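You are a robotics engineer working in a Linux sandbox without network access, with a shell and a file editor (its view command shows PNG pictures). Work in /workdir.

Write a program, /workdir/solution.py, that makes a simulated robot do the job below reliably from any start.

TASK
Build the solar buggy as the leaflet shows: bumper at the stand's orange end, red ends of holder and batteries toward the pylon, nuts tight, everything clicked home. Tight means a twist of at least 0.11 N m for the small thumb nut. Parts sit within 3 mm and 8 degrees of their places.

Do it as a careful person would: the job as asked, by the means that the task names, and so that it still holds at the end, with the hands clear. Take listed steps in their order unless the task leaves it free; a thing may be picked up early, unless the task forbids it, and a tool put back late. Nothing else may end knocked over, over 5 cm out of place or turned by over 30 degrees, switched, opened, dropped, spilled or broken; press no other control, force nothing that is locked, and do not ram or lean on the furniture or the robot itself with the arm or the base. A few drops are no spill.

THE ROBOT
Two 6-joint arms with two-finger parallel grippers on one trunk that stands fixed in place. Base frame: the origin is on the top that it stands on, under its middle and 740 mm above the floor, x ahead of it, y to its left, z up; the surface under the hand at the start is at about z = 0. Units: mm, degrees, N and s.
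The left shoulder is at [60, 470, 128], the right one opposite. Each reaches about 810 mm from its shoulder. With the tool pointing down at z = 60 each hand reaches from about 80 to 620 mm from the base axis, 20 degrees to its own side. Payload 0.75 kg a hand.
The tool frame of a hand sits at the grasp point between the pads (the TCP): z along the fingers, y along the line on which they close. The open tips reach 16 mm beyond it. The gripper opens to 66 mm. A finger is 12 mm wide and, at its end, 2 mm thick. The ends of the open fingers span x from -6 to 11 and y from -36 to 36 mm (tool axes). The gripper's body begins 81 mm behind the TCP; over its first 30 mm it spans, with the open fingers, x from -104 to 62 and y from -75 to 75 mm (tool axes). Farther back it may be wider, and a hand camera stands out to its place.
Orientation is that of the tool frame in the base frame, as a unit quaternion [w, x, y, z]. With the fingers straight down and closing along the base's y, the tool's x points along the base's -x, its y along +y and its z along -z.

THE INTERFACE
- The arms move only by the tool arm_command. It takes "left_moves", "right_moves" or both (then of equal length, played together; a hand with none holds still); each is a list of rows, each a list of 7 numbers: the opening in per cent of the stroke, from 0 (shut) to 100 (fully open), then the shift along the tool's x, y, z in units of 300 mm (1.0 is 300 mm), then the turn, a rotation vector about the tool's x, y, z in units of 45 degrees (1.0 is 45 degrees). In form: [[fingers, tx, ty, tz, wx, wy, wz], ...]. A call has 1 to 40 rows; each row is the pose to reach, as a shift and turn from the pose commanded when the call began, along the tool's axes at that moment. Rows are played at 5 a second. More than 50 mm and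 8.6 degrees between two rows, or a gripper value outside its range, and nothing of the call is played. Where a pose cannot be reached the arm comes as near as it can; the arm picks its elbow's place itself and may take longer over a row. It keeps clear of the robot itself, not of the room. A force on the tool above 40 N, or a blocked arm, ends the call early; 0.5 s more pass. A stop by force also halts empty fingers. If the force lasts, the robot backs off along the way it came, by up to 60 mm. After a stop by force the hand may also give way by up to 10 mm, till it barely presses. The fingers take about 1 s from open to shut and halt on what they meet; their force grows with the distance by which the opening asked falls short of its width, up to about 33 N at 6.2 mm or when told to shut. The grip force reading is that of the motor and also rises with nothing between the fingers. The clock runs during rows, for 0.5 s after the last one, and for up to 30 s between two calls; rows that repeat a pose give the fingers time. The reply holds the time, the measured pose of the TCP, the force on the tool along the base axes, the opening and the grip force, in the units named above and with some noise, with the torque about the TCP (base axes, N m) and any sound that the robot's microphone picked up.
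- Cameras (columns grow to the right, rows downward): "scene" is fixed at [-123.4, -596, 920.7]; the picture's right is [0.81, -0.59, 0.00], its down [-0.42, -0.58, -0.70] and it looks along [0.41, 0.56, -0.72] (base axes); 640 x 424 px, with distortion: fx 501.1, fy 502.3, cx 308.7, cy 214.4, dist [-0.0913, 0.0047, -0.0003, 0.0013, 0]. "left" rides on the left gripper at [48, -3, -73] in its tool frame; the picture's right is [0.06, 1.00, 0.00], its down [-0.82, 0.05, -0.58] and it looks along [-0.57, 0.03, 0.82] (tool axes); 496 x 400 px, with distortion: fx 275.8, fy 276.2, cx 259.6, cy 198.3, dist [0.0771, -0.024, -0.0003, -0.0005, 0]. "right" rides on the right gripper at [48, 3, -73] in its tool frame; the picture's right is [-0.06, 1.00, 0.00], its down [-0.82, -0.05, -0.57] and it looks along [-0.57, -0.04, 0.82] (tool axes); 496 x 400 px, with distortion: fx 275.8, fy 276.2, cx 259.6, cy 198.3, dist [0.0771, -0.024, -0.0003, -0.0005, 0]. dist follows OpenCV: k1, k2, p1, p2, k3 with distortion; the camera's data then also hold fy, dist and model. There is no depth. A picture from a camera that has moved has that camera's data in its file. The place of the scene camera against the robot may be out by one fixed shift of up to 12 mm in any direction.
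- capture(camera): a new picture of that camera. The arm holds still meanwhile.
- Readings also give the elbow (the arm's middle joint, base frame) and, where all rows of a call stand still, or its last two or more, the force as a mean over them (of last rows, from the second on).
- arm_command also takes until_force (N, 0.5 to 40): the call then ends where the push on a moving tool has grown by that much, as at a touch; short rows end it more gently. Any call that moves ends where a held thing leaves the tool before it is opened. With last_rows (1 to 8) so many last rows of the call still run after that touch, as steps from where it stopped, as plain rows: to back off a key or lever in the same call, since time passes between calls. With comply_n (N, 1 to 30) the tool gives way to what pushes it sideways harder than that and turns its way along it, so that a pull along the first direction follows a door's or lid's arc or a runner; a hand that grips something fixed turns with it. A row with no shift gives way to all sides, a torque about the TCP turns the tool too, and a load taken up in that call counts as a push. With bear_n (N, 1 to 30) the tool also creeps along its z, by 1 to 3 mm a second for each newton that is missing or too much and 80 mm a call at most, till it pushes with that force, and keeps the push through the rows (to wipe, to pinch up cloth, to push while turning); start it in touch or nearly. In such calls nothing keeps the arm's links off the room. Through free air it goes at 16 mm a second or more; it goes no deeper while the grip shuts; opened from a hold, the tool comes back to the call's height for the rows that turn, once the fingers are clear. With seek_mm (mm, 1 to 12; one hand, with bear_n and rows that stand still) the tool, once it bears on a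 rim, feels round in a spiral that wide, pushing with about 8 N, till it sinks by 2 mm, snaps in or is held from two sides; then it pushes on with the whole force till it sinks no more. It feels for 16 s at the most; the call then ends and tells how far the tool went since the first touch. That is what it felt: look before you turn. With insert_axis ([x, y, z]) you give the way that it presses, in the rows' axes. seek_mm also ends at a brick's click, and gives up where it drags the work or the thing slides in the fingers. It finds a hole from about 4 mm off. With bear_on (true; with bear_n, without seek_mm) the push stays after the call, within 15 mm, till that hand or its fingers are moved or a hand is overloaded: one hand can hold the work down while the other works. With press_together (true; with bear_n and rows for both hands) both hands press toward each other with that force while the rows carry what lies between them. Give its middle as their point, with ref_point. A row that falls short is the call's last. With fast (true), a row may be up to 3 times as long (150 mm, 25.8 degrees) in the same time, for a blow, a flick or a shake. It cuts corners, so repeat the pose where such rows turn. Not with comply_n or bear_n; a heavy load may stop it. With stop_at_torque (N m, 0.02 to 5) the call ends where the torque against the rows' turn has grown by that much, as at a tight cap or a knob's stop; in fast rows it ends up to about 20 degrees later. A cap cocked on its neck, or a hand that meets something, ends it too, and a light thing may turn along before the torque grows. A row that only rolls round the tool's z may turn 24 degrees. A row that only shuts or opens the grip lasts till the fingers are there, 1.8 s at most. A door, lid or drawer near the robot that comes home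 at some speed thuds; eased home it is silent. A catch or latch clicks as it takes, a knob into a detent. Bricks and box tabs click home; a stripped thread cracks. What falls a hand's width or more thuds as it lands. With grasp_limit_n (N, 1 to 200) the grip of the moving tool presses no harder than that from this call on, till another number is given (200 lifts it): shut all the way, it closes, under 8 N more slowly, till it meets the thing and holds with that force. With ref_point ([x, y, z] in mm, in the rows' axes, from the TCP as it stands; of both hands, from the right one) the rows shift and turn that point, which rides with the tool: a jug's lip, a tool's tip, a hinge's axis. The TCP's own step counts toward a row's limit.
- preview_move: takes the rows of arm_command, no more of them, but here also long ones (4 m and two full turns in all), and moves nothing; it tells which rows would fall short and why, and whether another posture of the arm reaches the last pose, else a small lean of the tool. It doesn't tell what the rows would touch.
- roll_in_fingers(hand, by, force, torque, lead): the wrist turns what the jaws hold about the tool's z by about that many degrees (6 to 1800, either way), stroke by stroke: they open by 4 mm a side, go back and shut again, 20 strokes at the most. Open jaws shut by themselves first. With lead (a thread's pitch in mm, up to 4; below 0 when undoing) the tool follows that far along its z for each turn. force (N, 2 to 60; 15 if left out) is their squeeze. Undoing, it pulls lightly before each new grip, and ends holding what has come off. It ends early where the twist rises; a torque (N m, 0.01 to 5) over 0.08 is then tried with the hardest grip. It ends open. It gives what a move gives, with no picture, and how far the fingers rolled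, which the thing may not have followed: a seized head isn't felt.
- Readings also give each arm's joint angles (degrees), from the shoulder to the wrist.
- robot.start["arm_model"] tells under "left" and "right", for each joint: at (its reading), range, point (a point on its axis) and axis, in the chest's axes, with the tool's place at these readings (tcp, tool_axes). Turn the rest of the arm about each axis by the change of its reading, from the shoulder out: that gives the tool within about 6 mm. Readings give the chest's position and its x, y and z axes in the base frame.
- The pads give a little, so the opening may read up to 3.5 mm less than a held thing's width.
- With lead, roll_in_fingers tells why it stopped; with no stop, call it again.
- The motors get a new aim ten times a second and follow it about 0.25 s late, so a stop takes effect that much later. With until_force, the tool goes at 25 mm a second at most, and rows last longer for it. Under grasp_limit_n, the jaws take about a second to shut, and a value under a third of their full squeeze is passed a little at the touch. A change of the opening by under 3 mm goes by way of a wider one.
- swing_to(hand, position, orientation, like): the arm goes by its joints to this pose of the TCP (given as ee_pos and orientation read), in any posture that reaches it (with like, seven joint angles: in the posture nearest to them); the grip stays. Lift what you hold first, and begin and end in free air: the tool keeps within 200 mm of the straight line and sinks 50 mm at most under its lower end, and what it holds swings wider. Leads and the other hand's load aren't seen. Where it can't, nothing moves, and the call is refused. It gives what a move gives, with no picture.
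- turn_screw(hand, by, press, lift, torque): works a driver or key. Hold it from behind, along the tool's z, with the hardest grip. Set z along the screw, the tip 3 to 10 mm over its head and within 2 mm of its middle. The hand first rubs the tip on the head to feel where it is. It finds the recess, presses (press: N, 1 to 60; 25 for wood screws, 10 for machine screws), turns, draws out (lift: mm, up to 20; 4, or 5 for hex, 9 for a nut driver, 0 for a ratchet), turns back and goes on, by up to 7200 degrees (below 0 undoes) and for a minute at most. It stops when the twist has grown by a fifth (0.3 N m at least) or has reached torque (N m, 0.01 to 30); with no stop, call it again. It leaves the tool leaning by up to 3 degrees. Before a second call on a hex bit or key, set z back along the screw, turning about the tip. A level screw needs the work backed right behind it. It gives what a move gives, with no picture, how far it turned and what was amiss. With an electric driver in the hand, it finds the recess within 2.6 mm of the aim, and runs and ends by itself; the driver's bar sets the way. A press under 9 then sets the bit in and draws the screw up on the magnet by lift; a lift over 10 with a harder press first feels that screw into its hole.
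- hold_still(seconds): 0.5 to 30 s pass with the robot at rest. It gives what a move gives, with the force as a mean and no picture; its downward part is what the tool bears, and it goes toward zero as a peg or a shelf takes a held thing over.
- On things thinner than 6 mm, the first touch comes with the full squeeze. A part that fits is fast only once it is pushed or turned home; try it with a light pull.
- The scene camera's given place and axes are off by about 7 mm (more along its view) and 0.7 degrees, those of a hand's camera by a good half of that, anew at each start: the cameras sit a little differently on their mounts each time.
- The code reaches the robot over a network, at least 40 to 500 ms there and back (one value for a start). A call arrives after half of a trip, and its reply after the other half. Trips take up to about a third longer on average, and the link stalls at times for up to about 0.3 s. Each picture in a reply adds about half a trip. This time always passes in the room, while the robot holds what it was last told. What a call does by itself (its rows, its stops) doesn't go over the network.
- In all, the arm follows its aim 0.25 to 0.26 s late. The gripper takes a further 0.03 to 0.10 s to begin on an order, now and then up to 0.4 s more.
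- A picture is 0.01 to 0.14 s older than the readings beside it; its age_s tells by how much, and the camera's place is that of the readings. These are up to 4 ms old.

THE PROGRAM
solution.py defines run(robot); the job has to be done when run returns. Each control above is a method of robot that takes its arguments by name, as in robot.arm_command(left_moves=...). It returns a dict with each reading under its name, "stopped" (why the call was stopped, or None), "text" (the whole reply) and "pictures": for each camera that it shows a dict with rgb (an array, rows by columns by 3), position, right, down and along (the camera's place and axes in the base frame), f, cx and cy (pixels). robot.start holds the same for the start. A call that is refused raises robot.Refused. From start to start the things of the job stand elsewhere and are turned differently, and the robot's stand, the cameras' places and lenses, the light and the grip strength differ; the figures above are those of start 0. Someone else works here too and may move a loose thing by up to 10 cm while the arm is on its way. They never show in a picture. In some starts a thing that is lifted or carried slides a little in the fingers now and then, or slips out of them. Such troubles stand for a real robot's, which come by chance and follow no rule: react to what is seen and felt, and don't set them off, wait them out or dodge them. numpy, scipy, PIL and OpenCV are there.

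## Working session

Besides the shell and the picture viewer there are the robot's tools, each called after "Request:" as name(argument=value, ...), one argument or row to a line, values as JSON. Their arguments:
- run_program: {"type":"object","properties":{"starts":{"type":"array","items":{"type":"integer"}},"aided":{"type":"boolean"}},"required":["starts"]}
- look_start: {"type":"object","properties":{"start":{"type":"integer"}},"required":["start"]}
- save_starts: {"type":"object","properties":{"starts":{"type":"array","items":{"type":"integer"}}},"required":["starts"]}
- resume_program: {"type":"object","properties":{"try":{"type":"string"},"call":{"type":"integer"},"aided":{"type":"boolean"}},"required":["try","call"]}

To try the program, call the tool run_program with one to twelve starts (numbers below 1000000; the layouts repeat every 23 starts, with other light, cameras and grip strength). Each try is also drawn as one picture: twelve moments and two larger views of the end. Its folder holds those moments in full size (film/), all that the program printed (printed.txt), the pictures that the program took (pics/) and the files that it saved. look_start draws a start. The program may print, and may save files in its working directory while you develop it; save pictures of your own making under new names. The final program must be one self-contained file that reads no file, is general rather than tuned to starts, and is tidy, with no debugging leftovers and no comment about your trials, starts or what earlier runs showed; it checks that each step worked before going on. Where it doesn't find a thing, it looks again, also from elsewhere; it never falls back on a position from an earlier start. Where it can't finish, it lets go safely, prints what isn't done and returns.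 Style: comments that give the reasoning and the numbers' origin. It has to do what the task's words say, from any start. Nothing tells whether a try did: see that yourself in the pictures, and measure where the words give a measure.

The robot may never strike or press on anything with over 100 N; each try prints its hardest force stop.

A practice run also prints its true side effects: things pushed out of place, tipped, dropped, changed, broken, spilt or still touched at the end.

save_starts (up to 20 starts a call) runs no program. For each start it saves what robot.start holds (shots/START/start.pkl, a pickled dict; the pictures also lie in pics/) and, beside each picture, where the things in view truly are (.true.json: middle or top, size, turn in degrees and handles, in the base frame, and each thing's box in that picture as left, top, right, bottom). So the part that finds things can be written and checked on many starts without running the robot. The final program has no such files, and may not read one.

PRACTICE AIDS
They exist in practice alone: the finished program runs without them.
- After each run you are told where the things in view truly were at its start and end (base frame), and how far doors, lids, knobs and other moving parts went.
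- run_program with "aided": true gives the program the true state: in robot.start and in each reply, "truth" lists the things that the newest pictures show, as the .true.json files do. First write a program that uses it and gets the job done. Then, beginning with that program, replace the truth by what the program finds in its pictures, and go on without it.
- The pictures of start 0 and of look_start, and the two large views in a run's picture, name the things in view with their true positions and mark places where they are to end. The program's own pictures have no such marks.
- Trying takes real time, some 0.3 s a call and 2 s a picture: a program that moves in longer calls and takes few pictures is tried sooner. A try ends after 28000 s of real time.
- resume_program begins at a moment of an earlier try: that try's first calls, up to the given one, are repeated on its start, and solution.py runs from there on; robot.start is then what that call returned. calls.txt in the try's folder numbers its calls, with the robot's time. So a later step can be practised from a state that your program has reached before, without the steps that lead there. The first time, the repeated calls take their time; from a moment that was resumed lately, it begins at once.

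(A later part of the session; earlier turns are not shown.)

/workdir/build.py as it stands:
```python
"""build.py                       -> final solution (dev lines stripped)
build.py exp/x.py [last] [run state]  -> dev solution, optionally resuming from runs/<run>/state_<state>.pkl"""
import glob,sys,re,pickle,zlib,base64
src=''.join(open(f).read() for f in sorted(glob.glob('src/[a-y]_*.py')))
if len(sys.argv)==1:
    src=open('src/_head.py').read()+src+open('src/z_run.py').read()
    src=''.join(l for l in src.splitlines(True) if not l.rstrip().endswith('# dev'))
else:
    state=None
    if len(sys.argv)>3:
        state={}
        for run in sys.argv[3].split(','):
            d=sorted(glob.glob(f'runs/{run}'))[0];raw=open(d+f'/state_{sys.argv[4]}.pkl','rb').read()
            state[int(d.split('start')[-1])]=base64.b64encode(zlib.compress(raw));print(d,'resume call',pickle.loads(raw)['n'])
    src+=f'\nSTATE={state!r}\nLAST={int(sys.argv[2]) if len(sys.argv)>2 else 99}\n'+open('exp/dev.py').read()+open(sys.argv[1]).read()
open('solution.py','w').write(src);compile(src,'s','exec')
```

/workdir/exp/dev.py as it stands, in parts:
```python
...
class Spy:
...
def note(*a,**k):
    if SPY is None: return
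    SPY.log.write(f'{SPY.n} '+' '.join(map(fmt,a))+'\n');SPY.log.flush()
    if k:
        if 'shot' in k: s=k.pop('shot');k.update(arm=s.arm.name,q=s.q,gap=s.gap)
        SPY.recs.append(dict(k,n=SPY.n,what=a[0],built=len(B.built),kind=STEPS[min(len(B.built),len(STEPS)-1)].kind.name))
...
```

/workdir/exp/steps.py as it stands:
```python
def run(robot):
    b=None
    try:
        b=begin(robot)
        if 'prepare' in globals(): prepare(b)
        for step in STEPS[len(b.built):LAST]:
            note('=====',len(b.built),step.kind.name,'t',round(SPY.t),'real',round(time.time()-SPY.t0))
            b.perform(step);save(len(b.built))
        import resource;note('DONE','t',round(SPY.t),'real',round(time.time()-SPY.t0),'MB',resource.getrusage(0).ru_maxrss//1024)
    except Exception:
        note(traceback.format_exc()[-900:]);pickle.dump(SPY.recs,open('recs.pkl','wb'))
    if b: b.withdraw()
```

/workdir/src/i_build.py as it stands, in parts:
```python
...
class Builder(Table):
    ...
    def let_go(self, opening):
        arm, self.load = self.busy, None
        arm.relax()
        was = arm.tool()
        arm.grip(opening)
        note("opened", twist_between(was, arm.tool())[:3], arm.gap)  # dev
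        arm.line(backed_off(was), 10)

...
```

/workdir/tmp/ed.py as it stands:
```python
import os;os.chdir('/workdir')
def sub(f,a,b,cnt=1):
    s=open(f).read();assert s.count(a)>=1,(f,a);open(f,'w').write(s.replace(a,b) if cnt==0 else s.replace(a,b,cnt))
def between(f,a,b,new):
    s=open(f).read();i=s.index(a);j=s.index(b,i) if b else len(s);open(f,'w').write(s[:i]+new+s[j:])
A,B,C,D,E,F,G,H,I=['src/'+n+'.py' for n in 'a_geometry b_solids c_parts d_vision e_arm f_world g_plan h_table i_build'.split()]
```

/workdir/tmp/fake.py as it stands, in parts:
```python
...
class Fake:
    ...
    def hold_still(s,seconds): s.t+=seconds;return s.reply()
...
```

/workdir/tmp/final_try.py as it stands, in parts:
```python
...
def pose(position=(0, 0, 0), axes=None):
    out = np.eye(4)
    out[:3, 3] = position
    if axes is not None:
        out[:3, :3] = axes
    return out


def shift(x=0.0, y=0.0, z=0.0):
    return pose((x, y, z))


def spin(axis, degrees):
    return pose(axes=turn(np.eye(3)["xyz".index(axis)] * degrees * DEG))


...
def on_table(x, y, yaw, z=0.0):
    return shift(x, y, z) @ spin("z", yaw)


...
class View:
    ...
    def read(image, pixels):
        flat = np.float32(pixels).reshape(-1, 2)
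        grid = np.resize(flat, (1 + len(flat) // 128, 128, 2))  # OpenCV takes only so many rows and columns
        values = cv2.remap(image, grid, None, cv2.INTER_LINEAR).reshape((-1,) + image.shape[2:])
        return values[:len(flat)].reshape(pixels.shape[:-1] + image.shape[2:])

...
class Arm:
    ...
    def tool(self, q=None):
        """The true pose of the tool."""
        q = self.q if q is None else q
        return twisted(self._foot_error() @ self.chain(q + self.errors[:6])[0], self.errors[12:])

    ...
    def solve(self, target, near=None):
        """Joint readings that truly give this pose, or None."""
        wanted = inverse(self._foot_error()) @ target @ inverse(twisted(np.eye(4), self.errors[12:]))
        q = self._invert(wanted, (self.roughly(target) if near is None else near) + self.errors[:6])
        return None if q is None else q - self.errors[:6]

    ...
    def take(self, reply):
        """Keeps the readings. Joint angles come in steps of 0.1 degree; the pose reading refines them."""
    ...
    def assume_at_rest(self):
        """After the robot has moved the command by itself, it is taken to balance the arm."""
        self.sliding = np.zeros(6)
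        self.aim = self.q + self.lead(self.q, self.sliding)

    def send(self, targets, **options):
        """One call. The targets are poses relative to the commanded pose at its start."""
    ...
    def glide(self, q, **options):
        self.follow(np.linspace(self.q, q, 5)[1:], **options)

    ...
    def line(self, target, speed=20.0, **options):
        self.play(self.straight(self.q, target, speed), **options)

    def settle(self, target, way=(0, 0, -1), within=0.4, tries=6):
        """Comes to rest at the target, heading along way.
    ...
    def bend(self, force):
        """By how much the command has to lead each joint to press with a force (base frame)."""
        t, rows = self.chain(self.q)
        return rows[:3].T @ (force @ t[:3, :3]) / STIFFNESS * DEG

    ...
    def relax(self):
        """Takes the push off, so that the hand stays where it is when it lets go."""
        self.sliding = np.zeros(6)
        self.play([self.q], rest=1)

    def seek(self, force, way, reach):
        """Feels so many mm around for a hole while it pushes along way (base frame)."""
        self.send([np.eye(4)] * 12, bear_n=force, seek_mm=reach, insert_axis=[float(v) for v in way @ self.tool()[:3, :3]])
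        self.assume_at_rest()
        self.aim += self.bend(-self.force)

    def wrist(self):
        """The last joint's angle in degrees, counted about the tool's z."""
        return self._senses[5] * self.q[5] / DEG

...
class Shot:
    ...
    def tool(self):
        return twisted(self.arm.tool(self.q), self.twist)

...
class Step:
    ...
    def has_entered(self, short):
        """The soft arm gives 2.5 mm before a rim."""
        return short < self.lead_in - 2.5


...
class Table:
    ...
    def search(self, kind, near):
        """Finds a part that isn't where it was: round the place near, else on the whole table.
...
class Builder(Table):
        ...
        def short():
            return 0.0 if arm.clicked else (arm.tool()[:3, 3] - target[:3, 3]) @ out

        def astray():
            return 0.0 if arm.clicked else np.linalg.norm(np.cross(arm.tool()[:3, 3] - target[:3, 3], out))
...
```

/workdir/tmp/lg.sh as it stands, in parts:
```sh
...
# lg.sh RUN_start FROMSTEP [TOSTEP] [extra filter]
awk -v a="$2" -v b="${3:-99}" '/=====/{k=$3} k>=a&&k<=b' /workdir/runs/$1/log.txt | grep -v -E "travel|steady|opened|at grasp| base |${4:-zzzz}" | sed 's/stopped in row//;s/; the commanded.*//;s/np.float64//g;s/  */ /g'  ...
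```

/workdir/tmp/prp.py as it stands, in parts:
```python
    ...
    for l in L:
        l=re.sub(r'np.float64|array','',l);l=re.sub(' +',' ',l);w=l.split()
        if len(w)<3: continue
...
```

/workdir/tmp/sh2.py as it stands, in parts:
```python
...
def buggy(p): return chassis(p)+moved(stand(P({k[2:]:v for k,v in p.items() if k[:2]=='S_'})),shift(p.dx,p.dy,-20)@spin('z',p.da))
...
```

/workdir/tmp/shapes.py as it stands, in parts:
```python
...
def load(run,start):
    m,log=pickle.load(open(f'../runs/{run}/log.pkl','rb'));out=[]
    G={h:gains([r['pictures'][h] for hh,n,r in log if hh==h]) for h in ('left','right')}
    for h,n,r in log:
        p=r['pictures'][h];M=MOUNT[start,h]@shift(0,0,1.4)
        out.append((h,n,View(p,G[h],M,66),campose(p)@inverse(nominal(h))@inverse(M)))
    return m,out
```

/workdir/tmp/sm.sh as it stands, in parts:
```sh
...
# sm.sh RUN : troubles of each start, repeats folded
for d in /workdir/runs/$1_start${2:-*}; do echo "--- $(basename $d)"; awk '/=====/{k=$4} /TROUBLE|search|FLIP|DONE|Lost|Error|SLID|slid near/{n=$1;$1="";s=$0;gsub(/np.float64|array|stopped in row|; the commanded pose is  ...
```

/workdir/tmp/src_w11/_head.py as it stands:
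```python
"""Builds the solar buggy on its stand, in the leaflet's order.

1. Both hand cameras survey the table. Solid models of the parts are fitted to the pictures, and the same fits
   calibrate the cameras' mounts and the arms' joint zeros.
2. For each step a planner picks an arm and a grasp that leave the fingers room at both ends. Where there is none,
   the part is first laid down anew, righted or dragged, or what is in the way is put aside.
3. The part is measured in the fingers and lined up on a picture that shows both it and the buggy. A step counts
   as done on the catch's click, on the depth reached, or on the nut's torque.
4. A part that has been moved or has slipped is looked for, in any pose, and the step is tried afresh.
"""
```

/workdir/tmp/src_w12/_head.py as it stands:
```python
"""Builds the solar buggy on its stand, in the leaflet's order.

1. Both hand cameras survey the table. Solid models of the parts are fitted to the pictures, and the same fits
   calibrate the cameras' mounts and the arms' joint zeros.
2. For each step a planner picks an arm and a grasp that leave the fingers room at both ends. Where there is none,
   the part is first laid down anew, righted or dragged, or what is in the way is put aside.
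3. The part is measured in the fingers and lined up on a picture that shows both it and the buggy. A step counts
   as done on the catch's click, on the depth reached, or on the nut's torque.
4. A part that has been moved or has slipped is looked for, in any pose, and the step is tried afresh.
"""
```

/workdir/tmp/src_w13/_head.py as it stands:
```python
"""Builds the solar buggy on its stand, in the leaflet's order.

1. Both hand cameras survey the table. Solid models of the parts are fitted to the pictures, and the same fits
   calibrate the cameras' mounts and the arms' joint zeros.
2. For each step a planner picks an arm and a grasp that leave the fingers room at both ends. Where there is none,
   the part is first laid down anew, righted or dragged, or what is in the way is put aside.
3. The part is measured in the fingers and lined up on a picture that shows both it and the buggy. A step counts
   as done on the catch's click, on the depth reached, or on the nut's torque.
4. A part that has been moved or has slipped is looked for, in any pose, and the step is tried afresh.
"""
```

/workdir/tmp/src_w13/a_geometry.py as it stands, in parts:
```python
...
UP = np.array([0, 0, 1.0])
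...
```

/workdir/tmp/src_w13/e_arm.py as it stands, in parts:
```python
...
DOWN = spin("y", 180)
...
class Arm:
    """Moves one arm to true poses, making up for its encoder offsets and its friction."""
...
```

```bash
cd /workdir/tmp; for s in 92 93 94 95 96 97 99 103 107 110 129; do grep -c DONE ../runs/039_start$s/log.txt; done | tr '\n' ' '; awk '/=====/{k=$3} k>=12' ../runs/039_start99/log.txt | grep -v -E "travel|steady" | sed 's/stopped in row//;s/; the commanded.*//;s/np.float64//g;s/  */ /g' | cut -c1-170 | head -120
```

```text
1 1 1 1 1 1 0 1 1 1 1 411 ===== 12 panel t 879 real 897
411 plan panel right seat 2.66 [ 466.16 -164.69] [334.77 44.44] 66.00 66.00 [10. 10.] [-5.46 0. 11.91]
413 hover 0.76 0.58 311 [-0.53 -0.69 0.66]
415 hover 0.81 0.61 431 [-0.02 -0.38 0.73]
421 at grasp [-0.9 -1.07 0.16]
422 shut 55.00 56 [-1.16 -1.17 0.95]
424 in hand [0.76 0.76 0.76 0.29 0.27] 541 [-0.06 -0.02 0.02] [-0.1 -0.05 0.08]
424 carry [ 43. 40. 36. 36. 51. 85. 111.] 110.79
428 base 0.72 335 [-0.15 -0.14 0.74] [-0.07 0.29 0.12]
434 base 0.85 205 [ 0.65 -0.14 -0.5 ] [-0.08 0.05 -0.06]
434 off [ 0.45 0.49 21.21] [-0.04 0.72 -0.13]
435 in [-0.75 -0.14 10.3 ] [1.7 1.8 3. ] 55.00 False
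436 moved [-0.83 0.68 2. ] [2.9 2.9 9. ] False
438 opened [ 0.09 -0.41 -0.05] 66.00
442 hover 0.82 0.52 198 [-1.38 0.92 -0.18]
442 base 0.80 79 [-0.55 -1.22 0.65] [-0.33 0.06 -0.18]
446 press 7 [-0.3 3.3 13.9] False
446 tips [-1.18 -2.27 -0.44] [-0.3 3.3 13.9] False
450 base 0.70 223 [-0.52 -0.92 -0.16] [-0.36 0.27 0.02]
450 seated 0.83 259 [ 0.01 -0.1 0.48]
450 ===== 13 nut t 962 real 969
450 plan nut right seat 1.33 [ 398.89 -228.55] [334.08 3.04] 32.60 32.60 [0. 0.] [ 0. 0. 20.]
453 hover 0.89 0.85 40 [-0.08 -0.22 0.2 ]
455 hover 0.88 0.86 59 [-0.16 0.03 0.35]
458 at grasp [-0.06 0.31 -0.62]
459 shut 19.80 20.60 [-0.27 0.21 -0.38]
461 in hand [0.9 0.9 0.9 0.89 0.9 ] 36 [ 0.02 -0.1 0.06] [-0.03 0.26 0.01]
461 carry [ 41. 44. 44. 40. 40. 63. 120.] 120.46
463 base 0.78 287 [0.78 0.39 0.59] [-0.36 0.21 -0.05]
468 base 0.78 237 [0.98 0.35 0.45] [-0.18 0.21 -0.11]
468 off [ 0.66 0.06 16.12] [ 0.11 -0.16 0.11]
469 in [0.17 0.67 9.62] [3.2 4.5 0.9] 19.80 False
470 ! 12 (right hand): it sank and bears again, or is held from two sides
470 sought [ 0.5 4.36 -1.42] [1.4 1.4 3.3] 19.40 False
472 SLID [0.55] 37 [-3.05 -0.09 -7.04] [ 0.21 -3.97 0.03]
472 base 0.77 284 [3.55 1.02 3.04] [-0.14 -1.49 0.1 ]
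475 base 0.75 251 [3.63 0.92 3.46] [-0.09 -1.59 0.1 ]
475 off [-0.04 0.3 14.13] [0.11 0.19 0.04]
476 in [ 0.24 0.03 10.12] [0.7 1.3 6.3] 19.60 False
477 sought [-1.13 4.96 -1.18] [-4. -4.7 4.9] 16.70 False
479 SLID [0.69] 39 [-4.8 0.06 -2.47] [-1.41 7.34 -0.11]
479 base 0.28 254 [-1.54 0.72 -1.56] [-0.63 0.85 0.48]
479 TROUBLE the buggy can't be made out [331.36 5.55 93.55]
480 carry [105. 92. 65. 38. 36. 36. 43.] 43.05
481 ! pop, pop 
483 TROUBLE the nut has left the fingers [205.47 -87.8 59.84]
484 ! 6 (right hand): the held thing left the tool
484 TROUBLE 6 (right hand): the held thing left the tool
487 hover 0.16 0.00 79 [-3.1 0.57 -2.96]
490 hover 0.21 0.00 77 [-0.88 1.87 -0.17]
493 hover 0.55 0.53 62 [0.92 0.72 0.37]
493 base 0.10 345 [ 0.87 3.81 -0.16] [1.45 0.44 0.97]
497 hover 0.01 0.00 44 [0.67 1.41 0.92]
551 candidate [ 238. -180. 19.] [((0.31), 78, (231.0), (-183.0), (8.0)), ((0.38), 90, (230.0), (-184.0), (10.0))]
551 candidate [ 238. -180. 19.] [((0.25), 91, (228.0), (-183.0), (7.0)), ((0.35), 90, (228.0), (-181.0), (10.0))]
551 candidate [ 238. -180. 19.] [((0.33), 91, (229.0), (-183.0), (11.0)), ((0.36), 90, (229.0), (-183.0), (10.0))]
551 candidate [ 238. -180. 19.] [((0.25), 86, (232.0), (-186.0), (9.0)), ((0.29), 90, (233.0), (-184.0), (10.0))]
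551 candidate [ 238. -180. 19.] [((0.34), 73, (231.0), (-183.0), (10.0)), ((0.36), 90, (232.0), (-183.0), (10.0))]
551 candidate [406. 476. 35.] [((0.1), 109, (418.0), (497.0), (40.0))]
551 candidate [406. 476. 35.] [((0.11), 139, (410.0), (494.0), (37.0))]
551 candidate [406. 476. 35.] [((0.16), 93, (414.0), (486.0), (34.0))]
551 candidate [406. 476. 35.] [((0.15), 24, (410.0), (493.0), (38.0))]
551 candidate [406. 476. 35.] [((0.11), 106, (408.0), (497.0), (41.0))]
559 candidate [ 234.96 -183.92 13. ] [((0.3), 105, (228.0), (-185.0), (9.0)), ((0.33), 90, (229.0), (-184.0), (10.0))]
559 candidate [ 234.96 -183.92 13. ] [((0.25), 82, (224.0), (-185.0), (0.0))]
559 candidate [ 234.96 -183.92 13. ] [((0.25), 77, (233.0), (-185.0), (7.0)), ((0.24), 90, (233.0), (-185.0), (10.0))]
559 candidate [ 234.96 -183.92 13. ] [((0.31), 116, (228.0), (-186.0), (10.0))]
559 candidate [ 234.96 -183.92 13. ] [((0.23), 69, (230.0), (-181.0), (11.0)), ((0.25), 90, (232.0), (-180.0), (10.0))]
559 candidate [ 189.96 -183.92 13. ] [((0.33), 91, (190.0), (-180.0), (8.0)), ((0.39), 90, (190.0), (-180.0), (10.0))]
559 candidate [ 189.96 -183.92 13. ] [((0.25), 76, (186.0), (-180.0), (5.0)), ((0.25), 90, (188.0), (-180.0), (10.0))]
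559 search nut 0.39 (array([ 190., -180., 10.]), 90, True)
559 plan nut right seat 1.34 [ 297.36 -144.06] [334.08 3.04] 32.60 32.60 [0. 0.] [ 0. 0. 20.]
561 hover 0.82 0.78 40 [ 0.02 -0.34 -0.04]
563 hover 0.86 0.82 59 [ 0.11 -0.14 0.2 ]
567 at grasp [-0.7 1.05 -1.15]
568 shut 19.80 20.60 [-1.32 0.72 -0.33]
570 in hand [0.89 0.89 0.89 0.89 0.89] 36 [ 0. -0.05 0.11] [-0.03 -0.57 0. ]
570 carry [ 42. 40. 40. 40. 40. 64. 120.] 120.40
573 base 0.14 349 [-3.09 0.15 -0.33] [0.42 0.49 1.04]
573 TROUBLE the buggy can't be made out [334.51 2.21 123.9 ]
574 carry [140. 119. 98. 77. 57. 40. 42.] 42.40
579 put down [ 0.86 0.97 -0.29]
581 opened [-0.15 0.28 0.02] 32.80
582 plan nut left seat 1.38 [210.18 1.5 ] [334.08 3.04] 32.60 32.60 [0. 0.] [ 0. 0. 20.]
585 hover 0.90 0.88 40 [ 0.05 0.7 -0.1 ]
587 hover 0.88 0.85 40 [-0.29 0. -0.09]
590 at grasp [-0.16 0.91 -0.13]
591 shut 19.80 20.60 [-0.42 1.06 0.21]
593 in hand [0.87 0.87 0.87 0.86 0.86] 37 [-0.14 0. -0.1 ] [0.13 0.77 0. ]
593 carry [ 40. 40. 55. 76. 95. 104. 120.] 119.74
595 base 0.10 867 [-0.3 0.3 0.98] [ 0.07 1.06 -0.01]
595 TROUBLE the buggy can't be made out [332.91 2.91 116.88]
596 carry [129. 92. 40. 40. 40. 40. 42.] 41.74
601 put down [-1.04 -1.23 -0.16]
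603 opened [-0.07 0.07 -0.11] 32.80
604 plan nut left seat 1.30 [431.53 260.62] [334.08 3.04] 32.60 32.60 [0. 0.] [ 0. 0. 20.]
606 hover 0.90 0.85 39 [0.2 0.32 0.03]
608 hover 0.90 0.86 39 [0.05 0.06 0.11]
612 at grasp [0.68 0.09 0.12]
613 shut 19.60 20.60 [ 0.67 -0.35 0.29]
615 in hand [0.9 0.91 0.91 0.91 0.9 ] 34 [-0.09 0.11 0.05] [ 0.11 -1.96 -0.02]
615 carry [ 40. 40. 40. 40. 40. 58. 120.] 119.63
618 base 0.11 970 [-0.58 0.33 -0.35] [1.76 0.31 0.3 ]
618 TROUBLE the buggy can't be made out [334.41 3.43 115.25]
619 carry [134. 92. 40. 40. 40. 40. 42.] 41.63
623 put down [-0.71 -0.62 -0.29]
625 opened [ 0.43 -0.64 0.18] 32.60
626 plan nut left seat 1.30 [431.05 260.01] [334.08 3.04] 32.60 32.60 [0. 0.] [ 0. 0. 20.]
628 hover 0.89 0.84 40 [0.4 0.27 0.08]
630 hover 0.90 0.86 40 [ 0. -0.24 0.25]
633 at grasp [-0.26 -0.75 0.72]
634 shut 20.00 20.60 [ 0.08 -0.98 1.06]
636 in hand [0.87 0.88 0.88 0.87 0.87] 34 [0.11 0.03 0.24] [-0.39 0.52 -0.01]
636 carry [ 39. 39. 39. 39. 39. 58. 119.] 119.22
638 base 0.10 791 [-0.48 0.47 -1.94] [0.51 0.33 0.16]
638 TROUBLE the buggy can't be made out [333.16 3.65 115.24]
639 carry [130. 58. 39. 39. 39. 39. 41.] 41.22
644 put down [ 0.44 0.84 -0.04]
646 opened [-0.41 -0.19 -0.18] 33.00
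647 plan nut left seat 1.31 [430.94 260.43] [334.08 3.04] 32.60 32.60 [0. 0.] [ 0. 0. 20.]
```

```bash
cd /workdir/tmp; cat pyl.py; python3 pyl.py nut 35 | grep -E "so\(" | cut -c1-170; python3 pyl.py nut 35 | wc -l;  python3 pyl.py nut 35 | grep -o -E " in\([^)]*\)" | sed 's/.*,//;s/)//' | sort -n | awk '{printf "%s ",$1}'; echo; cat clk.py | head -30
```

```text
import glob,re,sys
name=sys.argv[1]
for d in sorted(glob.glob('/workdir/runs/0[23]*_start*')):
    if int(d.split('/')[-1][:3])<int(sys.argv[2]): continue
    try: L=open(d+'/log.txt').read().split('\n')
    except: continue
    out=[];on=False
    for l in L:
        l=re.sub(r'np.float64|array','',l);l=re.sub(' +',' ',l);w=l.split()
        if len(w)<2: continue
        if w[1]=='plan':
            on=w[2]==name and w[4]=='seat'
            if on:
                m=re.findall(r'\[([^\]]*)\]',l);out.append('\n%s %s lean %s'%(d[14:],w[3][0],m[2] if len(m)>2 else ''))
        if '=====' in l: on=False
        if on and w[1] in('in','sought','moved','pressed','tips','peck') and w[2]!='hand':
            m=re.findall(r'\[([^\]]*)\]',l);v=[float(x) for x in m[0].split()]
            out.append(' %s(%.1f,%.1f,%.1f)%s'%(w[1][:2],*v[:3],'*' if w[-1]=='True' else ''))
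        if on and w[1]=='in' and w[2]=='hand': out.append(' q%.2f'%max(float(x) for x in re.findall(r'\[([^\]]*)\]',l)[0].split()))
        if on and w[1]=='SLID': out.append(' SLID')
        if on and w[1]=='TROUBLE': out.append(' T')
    print(''.join(out),end='')
036_start47 r lean 0. 0. q0.88 in(-0.1,2.3,10.2) so(-0.5,-0.9,4.0)
036_start48 r lean 0. 0. q0.87 SLID in(0.1,1.0,10.0) so(1.8,-0.2,0.8)
036_start52 r lean 0. 0. q0.86 in(-1.7,1.5,10.4) so(-0.7,-0.5,3.1)
036_start62 r lean 0. 0. q0.85 in(-0.4,2.3,10.9) so(1.8,0.0,3.6)
036_start63 r lean 0. 0. q0.86 in(0.2,1.2,9.7) so(0.7,-1.6,3.6)
036_start65 r lean 0. 0. q0.91 in(-0.8,0.7,10.1) so(-0.0,-0.3,4.7)
037_start71 r lean 0. 0. q0.88 in(-1.6,1.2,10.9) so(-0.5,0.1,4.4)
038_start102 l lean 0. 0. q0.90 in(-0.3,-1.3,10.1) so(-0.0,-0.8,2.0)
038_start104 l lean 0. 0. q0.90 in(0.2,-0.4,9.1) so(-0.5,1.3,2.8)
038_start111 l lean 0. 0. q0.84 in(-0.6,-2.6,10.8) so(0.5,1.1,3.4)
039_start92 r lean 0. 0. q0.84 in(0.1,0.5,9.1) so(1.9,-0.7,-1.2)
039_start94 r lean 0. 0. q0.91 SLID in(0.1,1.1,10.3) so(0.4,0.1,5.4)
039_start96 r lean 0. 0. q0.87 in(-0.3,0.5,9.4) so(-0.5,-0.8,3.7)
039_start97 r lean 0. 0. q0.88 in(-0.3,0.6,9.8) so(0.1,-0.1,3.9)
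039_start99 r lean 0. 0. q0.90 in(0.2,0.7,9.6) so(0.5,4.4,-1.4) SLID in(0.2,0.0,10.1) so(-1.1,5.0,-1.2) SLID T T T
83
3.8 4.5 4.7 4.7 4.7 4.8 5.1 5.1 5.1 5.3 5.3 5.4 5.5 5.7 5.7 5.8 5.8 5.8 5.8 5.8 5.8 5.9 5.9 6.0 6.0 6.0 6.1 6.1 6.2 6.2 6.3 6.3 6.4 6.4 6.5 6.5 6.7 6.7 6.7 6.8 6.8 6.9 7.0 7.0 7.0 7.1 7.1 7.1 7.3 7.4 7.5 7.5 7.6 7.6 7.8 8.0 8.2 8.5 8.7 8.9 9.0 9.1 9.1 9.1 9.4 9.6 9.7 9.8 10.0 10.1 10.1 10.1 10.2 10.3 10.4 10.8 10.9 10.9 
import glob,re,sys,collections,numpy as np
S=collections.defaultdict(list);N=collections.Counter();I=collections.defaultdict(list)
for d in sorted(glob.glob('/workdir/runs/03[04-9]*_start*')+glob.glob('/workdir/runs/029_start*')+glob.glob('/workdir/runs/04*_start*')):
    try: L=open(d+'/log.txt').read()
    except: continue
    parts=re.split(r'\n\d+ ===== ',L)[1:]
    for i,p in enumerate(parts):
        name=p.split()[1];done=i<len(parts)-1 or 'DONE' in p;N[name]+=1
        v=lambda l:[float(x) for x in re.findall(r'\[([^\]]*)\]',l)[0].split()]
        for l in p.split('\n'):
            if ' sought ' in l: S[name].append((round(float(np.hypot(*v(l)[:2])),1),round(v(l)[2],1),'snap' in p))
            if re.match(r'\d+ in \[',l): I[name].append(v(l))
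        if done and name in('keeper','bumper','switch','holder','battery','pylon','clip','propeller') and 'snap' not in p: print(d[14:],name,[re.sub(' +',' ',l)[:50] for l in p.split('\n') if ' tips ' in l or ' pressed ' in l])
for k in S: print(k,N[k],len(S[k]),' '.join('%g/%g'%s[:2] for s in sorted(S[k])[::-1][:14]))
```

```bash
cd /workdir/tmp; awk '/^#/{n=substr($1,2)+0} n>=468&&n<=481' ../runs/039_start99/raw.txt | grep -E "^#|right_ee|right_force|right_finger|right_grip|stopped|heard|seek|went|felt" | cut -c1-220 | paste -s -d' ' | sed 's/ #/\n#/g; s/right_//g; s/the commanded pose is now the measured one//' | cut -c1-420; grep -n -E "^(POST_TOP|DECK|STAND_TOP|POST\b)|POST_TOP =|NUT = " -A1 ../src/c_parts.py | cut -c1-200
```

```text
#469 arm_command {} [('moves', 10, [0.0, 0.003, 0.0, -0.026, -0.027, 0.039, -0.001])] ee_pos: [336.5, -1.3, 93.0] force: [3.2, 4.5, 0.9] finger_gap: 19.8 grip_force: 21.4
#470 arm_command {'bear_n': 14, 'seek_mm': 3, 'insert_axis': [-0.006511530640902369, 0.0042584575174672646, 0.9999697322997747]} [('moves', 12, [0.0, 0.0, 0.0, 0.0, 0.0, 0.0, 0.0])] ee_pos: [336.8, 2.4, 81.9] force: [1.4, 1.4, 3.3] finger_gap: 19.4 grip_force: 21.0 the right tool went since the first touch: [0.6, 3.6, -5.8] stopped in row 12 (right hand): it sank and bears again, or is held from two sides; 
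#471 arm_command {} [('moves', 12, [0.0, -0.003, 0.003, -0.122, 0.008, -0.052, -0.012])] ee_pos: [337.7, 0.1, 123.3] force: [-2.9, -3.4, -0.7] finger_gap: 19.6 grip_force: 21.6
#473 arm_command {} [('moves', 11, [0.0, 0.0, -0.006, 0.068, 0.011, 0.041, 0.003])] ee_pos: [337.2, 0.3, 106.9] force: [-0.8, -1.6, 1.6] finger_gap: 19.6 grip_force: 20.7
#474 arm_command {} [('moves', 11, [0.0, 0.003, -0.0, 0.038, 0.003, 0.004, -0.004])] ee_pos: [336.9, 1.6, 94.5] force: [2.9, 4.6, 3.3] finger_gap: 19.6 grip_force: 20.9
#476 arm_command {} [('moves', 9, [0.0, -0.003, 0.002, 0.028, -0.007, -0.007, -0.002])] ee_pos: [337.2, 1.4, 90.5] force: [0.7, 1.3, 6.3] finger_gap: 19.6 grip_force: 20.5
#477 arm_command {'bear_n': 14, 'seek_mm': 3, 'insert_axis': [-0.04056882710300552, -0.006102890454721935, 0.9991581082053415]} [('moves', 12, [0.0, 0.0, 0.0, 0.0, 0.0, 0.0, 0.0])] ee_pos: [335.8, 6.3, 79.2] force: [-4.0, -4.7, 4.9] finger_gap: 16.7 grip_force: 21.2 the right tool went since the first touch: [-1.4, 3.9, -6.2]
#478 arm_command {} [('moves', 11, [0.0, -0.003, -0.001, -0.17, -0.004, 0.047, 0.004])] ee_pos: [333.1, 2.0, 92.7] force: [0.5, 1.1, -8.9] finger_gap: 16.5 grip_force: 21.3
#480 arm_command {} [('moves', 6, [0.0, -0.0, -0.002, -0.032, 0.007, -0.012, 0.001])] ee_pos: [331.8, -0.1, 104.4] force: [-1.9, -3.6, -7.6] finger_gap: 16.5 grip_force: 21.3
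#481 arm_command {} [('moves', 12, [0.0, -0.312, -0.451, 0.231, 0.016, -0.139, -1.001])] ee_pos: [207.3, -90.2, 59.1] force: [3.6, 10.6, 10.2] finger_gap: 14.5 grip_force: 20.5 heard: pop, pop
89:DECK, BLOCK_TOP, POST_TOP, STAND_TOP = 3.9, 17.9, 55.0, 20.0
90-FRONT_AXLE, REAR_AXLE, BUMPER_PEGS, SWITCH_POCKET, PYLON_POCKET, BAY, POST = 85.5, -96.5, 107.4, 60.2, -68.6, -2.6, 42.0
--
134:NUT = Kind("nut", rod("z", (0, 0), (0, 3.2), 4.5, "orange") + rod("z", (0, 0), (3.2, 13.1), 10.3, "orange") + bore(0, 0, 13.1, 2.8),
135-           "orange", 0, count=2)
```

```bash
cd /workdir/tmp; cat > sk.py <<'E'
import glob,re,sys,collections,numpy as np
LI=dict(chassis=6,axle=12.5,keeper=5.5,bumper=9.3,switch=5.4,holder=7.8,battery=15.5,spacer=51.1,panel=15.1,nut=11.6,pylon=7.8,motor=6.7,clip=7)
R=collections.defaultdict(list);N=collections.Counter()
for d in sorted(glob.glob('/workdir/runs/03[5-9]*_start*')+glob.glob('/workdir/runs/04*_start*')):
    try: L=open(d+'/log.txt').read().split('\n');raw=open(d+'/raw.txt').read()
    except: continue
    v=lambda l,k=0:[float(x) for x in re.findall(r'\[([^\]]*)\]',l)[k].split()]
    for l in L:
        w=l.split()
        if len(w)<3: continue
        if w[1]=='=====': name=w[3]
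        if w[1]=='in' and w[2]!='hand': last=l;N[name]+=1
        if w[1]=='sought':
            m=re.search(r'#%s arm_command \{\'bear_n.*?(?=\n#)'%w[0],raw,re.S);g=m and re.search(r'first touch: \[([^\]]*)\]',m[0])
            went=[float(x) for x in g[1].split(',')] if g else [np.nan]*3
            R[name].append('%s i%.1f f%.0f t%.1f e%.1f/%.1f%s'%(d.split('start')[1],v(last)[2],v(last,1)[2],v(l)[2]-went[2],v(l)[2],np.hypot(*v(l)[:2]),'*' if w[-1]=='True' else ''))
for k in R: print(k,LI.get(k),N[k],len(R[k]),' | '.join(R[k][-16:]))
E
python3 sk.py
```

```text
keeper 5.5 83 16 47 i6.3 f17 t1.4 e0.6/1.0* | 62 i5.8 f13 t0.9 e0.1/0.5* | 71 i6.2 f19 t6.0 e0.2/0.6* | 75 i6.5 f14 t1.2 e0.4/0.3* | 76 i5.2 f17 t5.3 e-0.4/1.0* | 88 i7.0 f8 t7.1 e2.6/6.9 | 100 i6.3 f15 t6.3 e0.1/1.2* | 105 i5.2 f15 t0.4 e-0.4/0.2* | 106 i6.5 f9 t5.7 e-0.2/1.1* | 109 i5.8 f15 t5.8 e3.5/4.2 | 98 i5.9 f15 t1.1 e0.3/0.9* | 110 i6.1 f18 t1.2 e0.4/0.9* | 110 i5.7 f12 t0.6 e-0.2/0.4* | 96 i6.5 f15 t1.7 e0.8/0.3* | 97 i6.3 f16 t5.9 e0.5/0.5* | 99 i7.0 f2 t6.8 e0.8/0.5*
holder 7.8 40 25 75 i8.7 f18 t5.3 e0.8/0.3* | 76 i8.0 f11 t5.2 e0.7/1.0 | 79 i5.4 f7 t5.4 e0.8/0.7 | 100 i5.5 f6 t5.4 e0.7/0.2 | 104 i5.6 f6 t5.3 e0.7/1.0 | 111 i5.8 f7 t5.7 e1.0/1.0 | 103 i5.8 f4 t5.3 e0.6/0.5* | 107 i6.1 f6 t5.3 e0.4/0.2* | 110 i5.8 f0 t4.3 e0.0/0.4* | 129 i5.4 f7 t5.4 e0.7/0.3* | 92 i5.3 f6 t4.1 e-1.3/1.5 | 93 i5.7 f7 t5.6 e0.6/0.9* | 94 i6.0 f6 t5.6 e0.7/0.7 | 95 i6.3 f4 t4.8 e0.2/0.8* | 96 i5.6 f6 t5.5 e1.3/0.9 | 97 i6.0 f8 t5.5 e0.8/1.0
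nut 11.6 78 16 47 i10.2 f13 t9.3 e4.0/1.0 | 48 i10.0 f6 t9.5 e0.8/1.8 | 52 i10.4 f15 t4.1 e3.1/0.9 | 62 i10.9 f15 t4.8 e3.6/1.8 | 63 i9.7 f14 t4.8 e3.6/1.7 | 65 i10.1 f2 t10.1 e4.7/0.3 | 71 i10.9 f14 t10.1 e4.4/0.5 | 102 i10.1 f15 t10.1 e2.0/0.8 | 104 i9.1 f8 t3.9 e2.8/1.4 | 111 i10.8 f15 t4.5 e3.4/1.2 | 92 i9.1 f13 t3.9 e-1.2/2.0 | 94 i10.3 f14 t9.9 e5.4/0.4 | 96 i9.4 f4 t4.8 e3.7/0.9 | 97 i9.8 f8 t9.7 e3.9/0.2 | 99 i9.6 f1 t4.4 e-1.4/4.4 | 99 i10.1 f6 t5.0 e-1.2/5.1
pylon 7.8 40 7 47 i7.9 f5 t7.9 e-1.0/1.8* | 51 i7.2 f4 t6.7 e4.4/2.8 | 52 i10.1 f13 t8.8 e6.7/1.5 | 64 i6.5 f13 t-0.3 e-1.2/0.8* | 70 i7.5 f-4 t6.3 e-0.4/0.3* | 129 i6.1 f2 t0.6 e-0.5/1.1* | 93 i6.3 f-3 t0.6 e-0.4/0.4*
battery 15.5 80 3 48 i14.4 f5 t9.8 e3.6/0.7 | 64 i13.5 f3 t2.8 e-1.2/1.1* | 104 i13.6 f4 t4.7 e0.9/1.2*
panel 15.1 46 9 48 i15.2 f14 t1.2 e-1.5/1.6 | 51 i16.1 f6 t2.8 e0.3/2.6 | 52 i15.8 f15 t15.8 e2.8/2.5 | 62 i15.4 f17 t0.4 e-0.1/2.3 | 69 i15.9 f15 t15.7 e0.5/1.8 | 101 i15.9 f16 t16.2 e1.1/1.4 | 104 i15.6 f14 t15.5 e0.5/1.4 | 109 i15.7 f17 t15.6 e0.5/0.8 | 103 i14.4 f5 t14.2 e8.9/0.8
clip 7 36 15 48 i5.0 f10 t5.1 e0.7/1.0* | 65 i6.2 f5 t5.8 e1.3/2.3* | 69 i4.8 f13 t1.2 e0.4/0.7* | 71 i5.1 f13 t1.6 e0.8/0.6* | 72 i5.2 f9 t1.6 e0.6/0.6* | 74 i4.6 f7 t1.1 e0.1/1.0* | 80 i4.7 f10 t4.7 e0.1/1.3* | 101 i4.7 f1 t0.5 e-0.4/1.1* | 102 i4.7 f2 t1.8 e1.2/0.7* | 104 i4.8 f3 t1.0 e0.1/1.0* | 111 i5.9 f7 t5.6 e0.8/2.0* | 103 i4.7 f8 t4.7 e0.2/0.6* | 107 i5.6 f6 t5.3 e0.7/0.6* | 95 i5.1 f11 t5.0 e0.3/0.6* | 96 i4.7 f6 t4.5 e0.5/1.8
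spacer 51.1 85 11 51 i50.3 f3 t-0.3 e-1.0/1.6 | 71 i48.6 f3 t-0.1 e-0.4/1.6 | 72 i49.3 f7 t49.3 e-0.4/0.7 | 79 i48.9 f4 t48.6 e-1.4/0.7 | 88 i53.2 f16 t53.2 e29.6/2.3 | 88 i51.2 f8 t30.3 e22.3/5.5 | 88 i49.9 f5 t29.8 e23.2/2.0 | 88 i50.4 f15 t50.3 e27.7/3.6 | 88 i49.9 f4 t29.5 e24.9/2.5 | 101 i48.8 f10 t48.7 e-0.7/0.4 | 104 i48.7 f2 t0.6 e-1.0/0.7
switch 5.4 40 3 54 i5.6 f18 t1.1 e0.3/0.5* | 63 i5.2 f16 t0.6 e-0.2/0.4* | 70 i6.3 f16 t6.2 e0.7/0.5*
chassis 6 41 5 64 i4.4 f3 t0.1 e-0.4/0.6 | 65 i4.3 f13 t4.4 e-1.0/1.0 | 69 i5.4 f6 t-0.4 e-1.8/0.8 | 75 i5.1 f18 t-0.6 e-1.2/0.3 | 105 i3.7 f10 t3.1 e-0.1/0.4
bumper 9.3 40 6 64 i10.0 f14 t9.7 e0.2/0.3* | 71 i10.4 f17 t1.7 e0.7/0.9* | 100 i9.9 f17 t1.0 e0.2/0.7* | 105 i10.4 f18 t1.8 e0.9/0.6* | 107 i10.7 f16 t1.7 e0.8/0.8* | 93 i9.8 f11 t1.1 e0.2/0.8*
motor 6.7 41 6 69 i5.3 f4 t4.2 e-0.6/2.2 | 70 i6.0 f4 t5.8 e-1.1/1.6 | 76 i5.4 f6 t3.1 e1.4/2.7 | 79 i7.3 f-1 t0.2 e-0.3/1.5 | 109 i5.6 f4 t5.7 e-0.5/0.3 | 110 i6.7 f8 t6.7 e-2.5/2.1
```

```bash
cd /workdir/tmp; f(){ grep -n -B$3 -A$4 "$2" ../runs/039_start$1/log.txt | grep -v -E "steady|opened" | sed 's/^[0-9]*[-:]//;s/stopped in row//;s/; the commanded.*//;s/np.float64//g;s/  */ /g' | cut -c1-150; echo; }; f 103 "can't get at" 8 1; f 94 "no clear way" 3 2;  f 96 "no clear way" 3 2; f 97 "beyond the" 7 2
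```

```text
50 chart [('chassis', 485, -8), ('axle', 200, -75), ('axle', 196, 288), ('panel', 476, -197), ('propeller', 543, -379), ('keeper', 234, 165), ('keeper
50 ===== 0 chassis t 79 real 253
50 plan chassis right seat 7.10 [484.99 -7.59] [339.2 -11.07] 66 66 [10. 10.] [23.38 0. 18.16]
50 travel 1 -0.10
52 hover 0.77 0.73 1262 [-0.83 0.25 0.24]
54 hover 0.76 0.73 1187 [-0.02 -0.16 0.22]
61 at grasp [ 1.87 0.66 -7.58]
61 TROUBLE the hand can't get at the chassis [486.27 -30.26 26.16]
62 travel 1 -0.10

211 shut 22.80 24 [-1.38 1.39 0.44]
213 in hand [0.91 0.91 0.91 0.53 0.49] 80 [-0.26 0.07 0. ] [-0.33 -0.46 -0.29]
213 travel 3 18.19
213 TROUBLE there is no clear way for the left arm [565.4 252.68 36.81]
214 travel 3 17.50
214 TROUBLE there is no clear way for the left arm [563.96 252.4 46.68]
215 travel 3 11.02

344 shut 49.10 50 [ 0.78 1.28 -0.9 ]
346 in hand [0.67 0.67 0.67 0.49 0.61] 450 [0.39 0.11 0.31] [ 0.27 0.52 -0.64]
346 travel 3 12.61
346 TROUBLE there is no clear way for the left arm [625.18 228.97 38.11]
347 travel 3 10.17

810 travel 1 -0.10
811 travel 1 -0.10
813 hover 0.74 0.41 80 [0.07 0.04 1.17]
815 hover 0.62 0.27 84 [-0.08 0.16 1.03]
818 at grasp [-0.11 0.98 -0.9 ]
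819 shut 26.80 28 [-0.03 0.86 0.18]
821 in hand [0.47 0.47 0.47 0.35 0.3 0.31 0.19] 84 [0.31 0.23 0.35] [0.01 0.02 0.06]
821 TROUBLE a pose is beyond the right arm's reach [ 283.14 -170.79 80.81]
822 carry [93. 82. 83. 82. 83. 82. 83.] 82.82
```

```bash
cd /workdir/tmp; export OMP_NUM_THREADS=1 OPENBLAS_NUM_THREADS=1; python3 - <<'E'
from ed import *
between(E,"    def seek(self, force, way, reach):","    def wrist(self):",'''    def bear(self, force, way, **options):
        """Creeps along way (base frame) until it pushes with that force."""
        self.send([np.eye(4)] * 12, bear_n=force, insert_axis=[float(v) for v in way @ self.tool()[:3, :3]], **options)
        self.assume_at_rest()
        self.aim += self.bend(-self.force)

''')
between(I,"        if not step.has_entered(short()):\n            if astray() > 1.8","        if short() > step.depth + 1:",'''        if not step.has_entered(short()) and astray() > 1.8:  # it has skidded on the rim
            arm.settle(pose((short() + 3) * out) @ target, -out)
        # Often it only sticks. Without a click to end it, feeling round with a part that is in would wrench at the buggy.
        if not step.has_entered(short()) and not step.clicks:
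            arm.bear(6, -out)
            note("borne", arm.tool()[:3, 3] - target[:3, 3], arm.force, arm.gap, arm.clicked)  # dev
        if not step.has_entered(short()):
            arm.bear(14 if step.clicks else 9, -out, seek_mm=3)
            note("sought", arm.tool()[:3, 3] - target[:3, 3], arm.force, arm.gap, arm.clicked)  # dev
        if not step.has_entered(short()) or step.clicks and astray() > 3.5:  # so far off, it has sunk beside its pegs
            return np.inf
''')
E
cd /workdir; grep -n "\.seek(" src/*.py; cat > exp/bear.py <<'E'
def run(robot):
    global SPY
    SPY=Spy(robot);arm=Arm(SPY,'right');arm.take(SPY.hold_still(seconds=.5))
    for tilt,z in ((0,24),(25,24),(0,40)):
        t=on_table(200,-480 if 0 else -200,0,z)@spin('y',tilt)@DOWN
        arm.opening=0;arm.glide(arm.solve(shift(z=60)@t));arm.line(t,10);a=arm.tool()[:3,3]
        arm.bear(6,-UP);note('bear',tilt,arm.tool()[:3,3]-a,arm.force)
        arm.bear(6,-UP);note('bear',tilt,arm.tool()[:3,3]-a,arm.force)
        arm.line(shift(z=10)@arm.tool());note('up',arm.tool()[:3,3]-a,arm.force)
        arm.line(shift(z=60)@t)
    print(open('log.txt').read())
E
python3 - <<'E'
import pickle,numpy as np
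d=pickle.load(open('/workdir/runs/039_start99/state_0.pkl','rb'));print([(n,p[:2,3].round().tolist()) for n,p,r in d['loose'] if p[1,3]<0])
E
python3 build.py exp/bear.py 99
```

```text
[('panel', [466.0, -165.0]), ('propeller', [145.0, -198.0]), ('spacer', [526.0, -199.0]), ('spacer', [364.0, -271.0]), ('nut', [399.0, -229.0]), ('nut', [297.0, -144.0]), ('clip', [439.0, -297.0]), ('switch', [216.0, -36.0]), ('pylon', [368.0, -134.0]), ('motor', [290.0, -91.0])]
```

```bash
cd /workdir; sed -i 's/on_table(200,-480 if 0 else -200,0,z)/on_table(250,-300,0,z)/' exp/bear.py; python3 build.py exp/bear.py 99
```

```text
(no output)
```

Request:
run_program(
  starts=[99],
)

```text
start 99: the program ran to its end; ended at 45 s after 19 calls; force stops 0; side effects: none; picture: runs/040_start99/film.png
truly, at the start (base frame, mm): buggy chassis middle [444.0, 67.0, 28.0], turned -96.0 degrees; wheel axle middle [213.0, 73.0, 22.0], turned 140.0 degrees; wheel axle middle [266.0, 361.0, 22.0], turned -5.0 degrees; panel spacer middle [524.0, -203.0, 18.0], turned -175.0 degrees; panel spacer middle [363.0, -273.0, 18.0], turned 64.0 degrees; roof panel middle [465.0, -168.0, 14.0], turned -92.0 degrees; buggy motor middle [287.0, -90.0, 8.0], turned -149.0 degrees; axle keeper middle [132.0, 306.0, 5.0], turned -145.0 degrees; axle keeper middle [646.0, 338.0, 5.0], turned -110.0 degrees; bumper middle [479.0, 280.0, 7.0], turned -60.0 degrees; twin cell holder middle [376.0, 265.0, 9.0], turned -74.0 degrees; solar battery middle [394.0, 370.0, 7.0], turned 86.0 degrees; solar battery middle [509.0, 170.0, 7.0], turned -88.0 degrees; switch block middle [216.0, -39.0, 9.0], turned 7.0 degrees; small thumb nut middle [297.0, -147.0, 7.0], turned 137.0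 degrees; small thumb nut middle [397.0, -232.0, 7.0], turned -32.0 degrees
truly, at the end (base frame, mm): buggy chassis middle [444.0, 67.0, 28.0], turned -96.0 degrees; wheel axle middle [213.0, 73.0, 22.0], turned 140.0 degrees; wheel axle middle [266.0, 361.0, 22.0], turned -5.0 degrees; panel spacer middle [524.0, -203.0, 18.0], turned -175.0 degrees; panel spacer middle [363.0, -273.0, 18.0], turned 64.0 degrees; roof panel middle [465.0, -168.0, 14.0], turned -92.0 degrees; buggy motor middle [287.0, -90.0, 8.0], turned -149.0 degrees; axle keeper middle [132.0, 306.0, 5.0], turned -145.0 degrees; axle keeper middle [646.0, 338.0, 5.0], turned -110.0 degrees; bumper middle [479.0, 280.0, 7.0], turned -60.0 degrees; twin cell holder middle [376.0, 265.0, 9.0], turned -74.0 degrees; solar battery middle [394.0, 370.0, 7.0], turned 86.0 degrees; solar battery middle [509.0, 170.0, 7.0], turned -88.0 degrees; switch block middle [216.0, -39.0, 9.0], turned 7.0 degrees; small thumb nut middle [297.0, -147.0, 7.0], turned 137.0 degrees; small thumb nut middle [397.0, -232.0, 7.0], turned -32.0 degrees
4 bear 0 [-0.68 -0.54 -8.43] [1.5 1.5 3.3]
5 bear 0 [-0.71 -0.49 -8.56] [-1.1 -2.4 18.5]
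6 up [ 0.09 -0.49  0.89] [-0.9 -1.  -4.4]
10 bear 25 [  0.36   0.33 -10.86] [4.1 2.4 7.7]
11 bear 25 [  0.24   0.34 -10.74] [3.1 1.3 9. ]
12 up [ 0.46  0.31 -2.26] [-2.  -1.8 -4.4]
16 bear 0 [  0.44  -0.18 -24.18] [0.9 0.8 3.3]
17 bear 0 [ -0.01  -0.71 -25.2 ] [ 0.4 -0.4 15.4]
18 up [  1.73   0.35 -14.81] [-0.7 -1.6 -6.3]
```

```bash
cd /workdir/tmp; export OMP_NUM_THREADS=1 OPENBLAS_NUM_THREADS=1; python3 - <<'E'
from ed import *
sub(I,"            arm.bear(6, -out)\n","            arm.relax()\n            arm.bear(6, -out)\n")
E
cd /workdir; grep -n "def insert" -A34 src/i_build.py | grep -v "# dev"; python3 build.py exp/steps.py 99; cd tmp;  timeout 300 python3 dry.py 7 2>&1 | tail -3
```

```text
272:    def insert(self, step, target, out):
273-        """Pushes the held part toward its seat, and gives how far from it the hand has stopped (0 at a click)."""
274-        arm = self.load.arm
275-
276-        def short():
277-            return 0.0 if arm.clicked else (arm.tool()[:3, 3] - target[:3, 3]) @ out
278-
279-        def astray():
280-            return 0.0 if arm.clicked else np.linalg.norm(np.cross(arm.tool()[:3, 3] - target[:3, 3], out))
281-        arm.line(pose(max(step.lead_in - 6, -1.0) * out) @ target, 2, touching=True)
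283-        if not step.has_entered(short()) and astray() > 1.8:  # it has skidded on the rim
284-            arm.settle(pose((short() + 3) * out) @ target, -out)
285-        # Often it only sticks. Without a click to end it, feeling round with a part that is in would wrench at the buggy.
286-        if not step.has_entered(short()) and not step.clicks:
287-            arm.relax()
288-            arm.bear(6, -out)
290-        if not step.has_entered(short()):
291-            arm.bear(14 if step.clicks else 9, -out, seek_mm=3)
293-        if not step.has_entered(short()) or step.clicks and astray() > 3.5:  # so far off, it has sunk beside its pegs
294-            return np.inf
295-        if short() > step.depth + 1:
296-            arm.line(pose((step.depth - 1 - short()) * out) @ arm.tool(), 3, touching=True)
298-        if step.clicks:
299-            press(arm, step.forces[:1], out)
301-        return np.inf if step.kind is PYLON and short() > 1.5 else short()  # let go half in, the pylon would topple
302-
303-    def push_on_shaft(self, step, target, out):
304-        """Like insert, for the propeller. Its hole catches the shaft only within 0.8 mm, and the level hand strays by as much.
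305-
306-        Feeling round under load would lever the pylon out, so it is offered again and again with a light touch."""
617 DONE t 1224 real 62 MB 249
617 travel 1 -0.10
 472 1228
```

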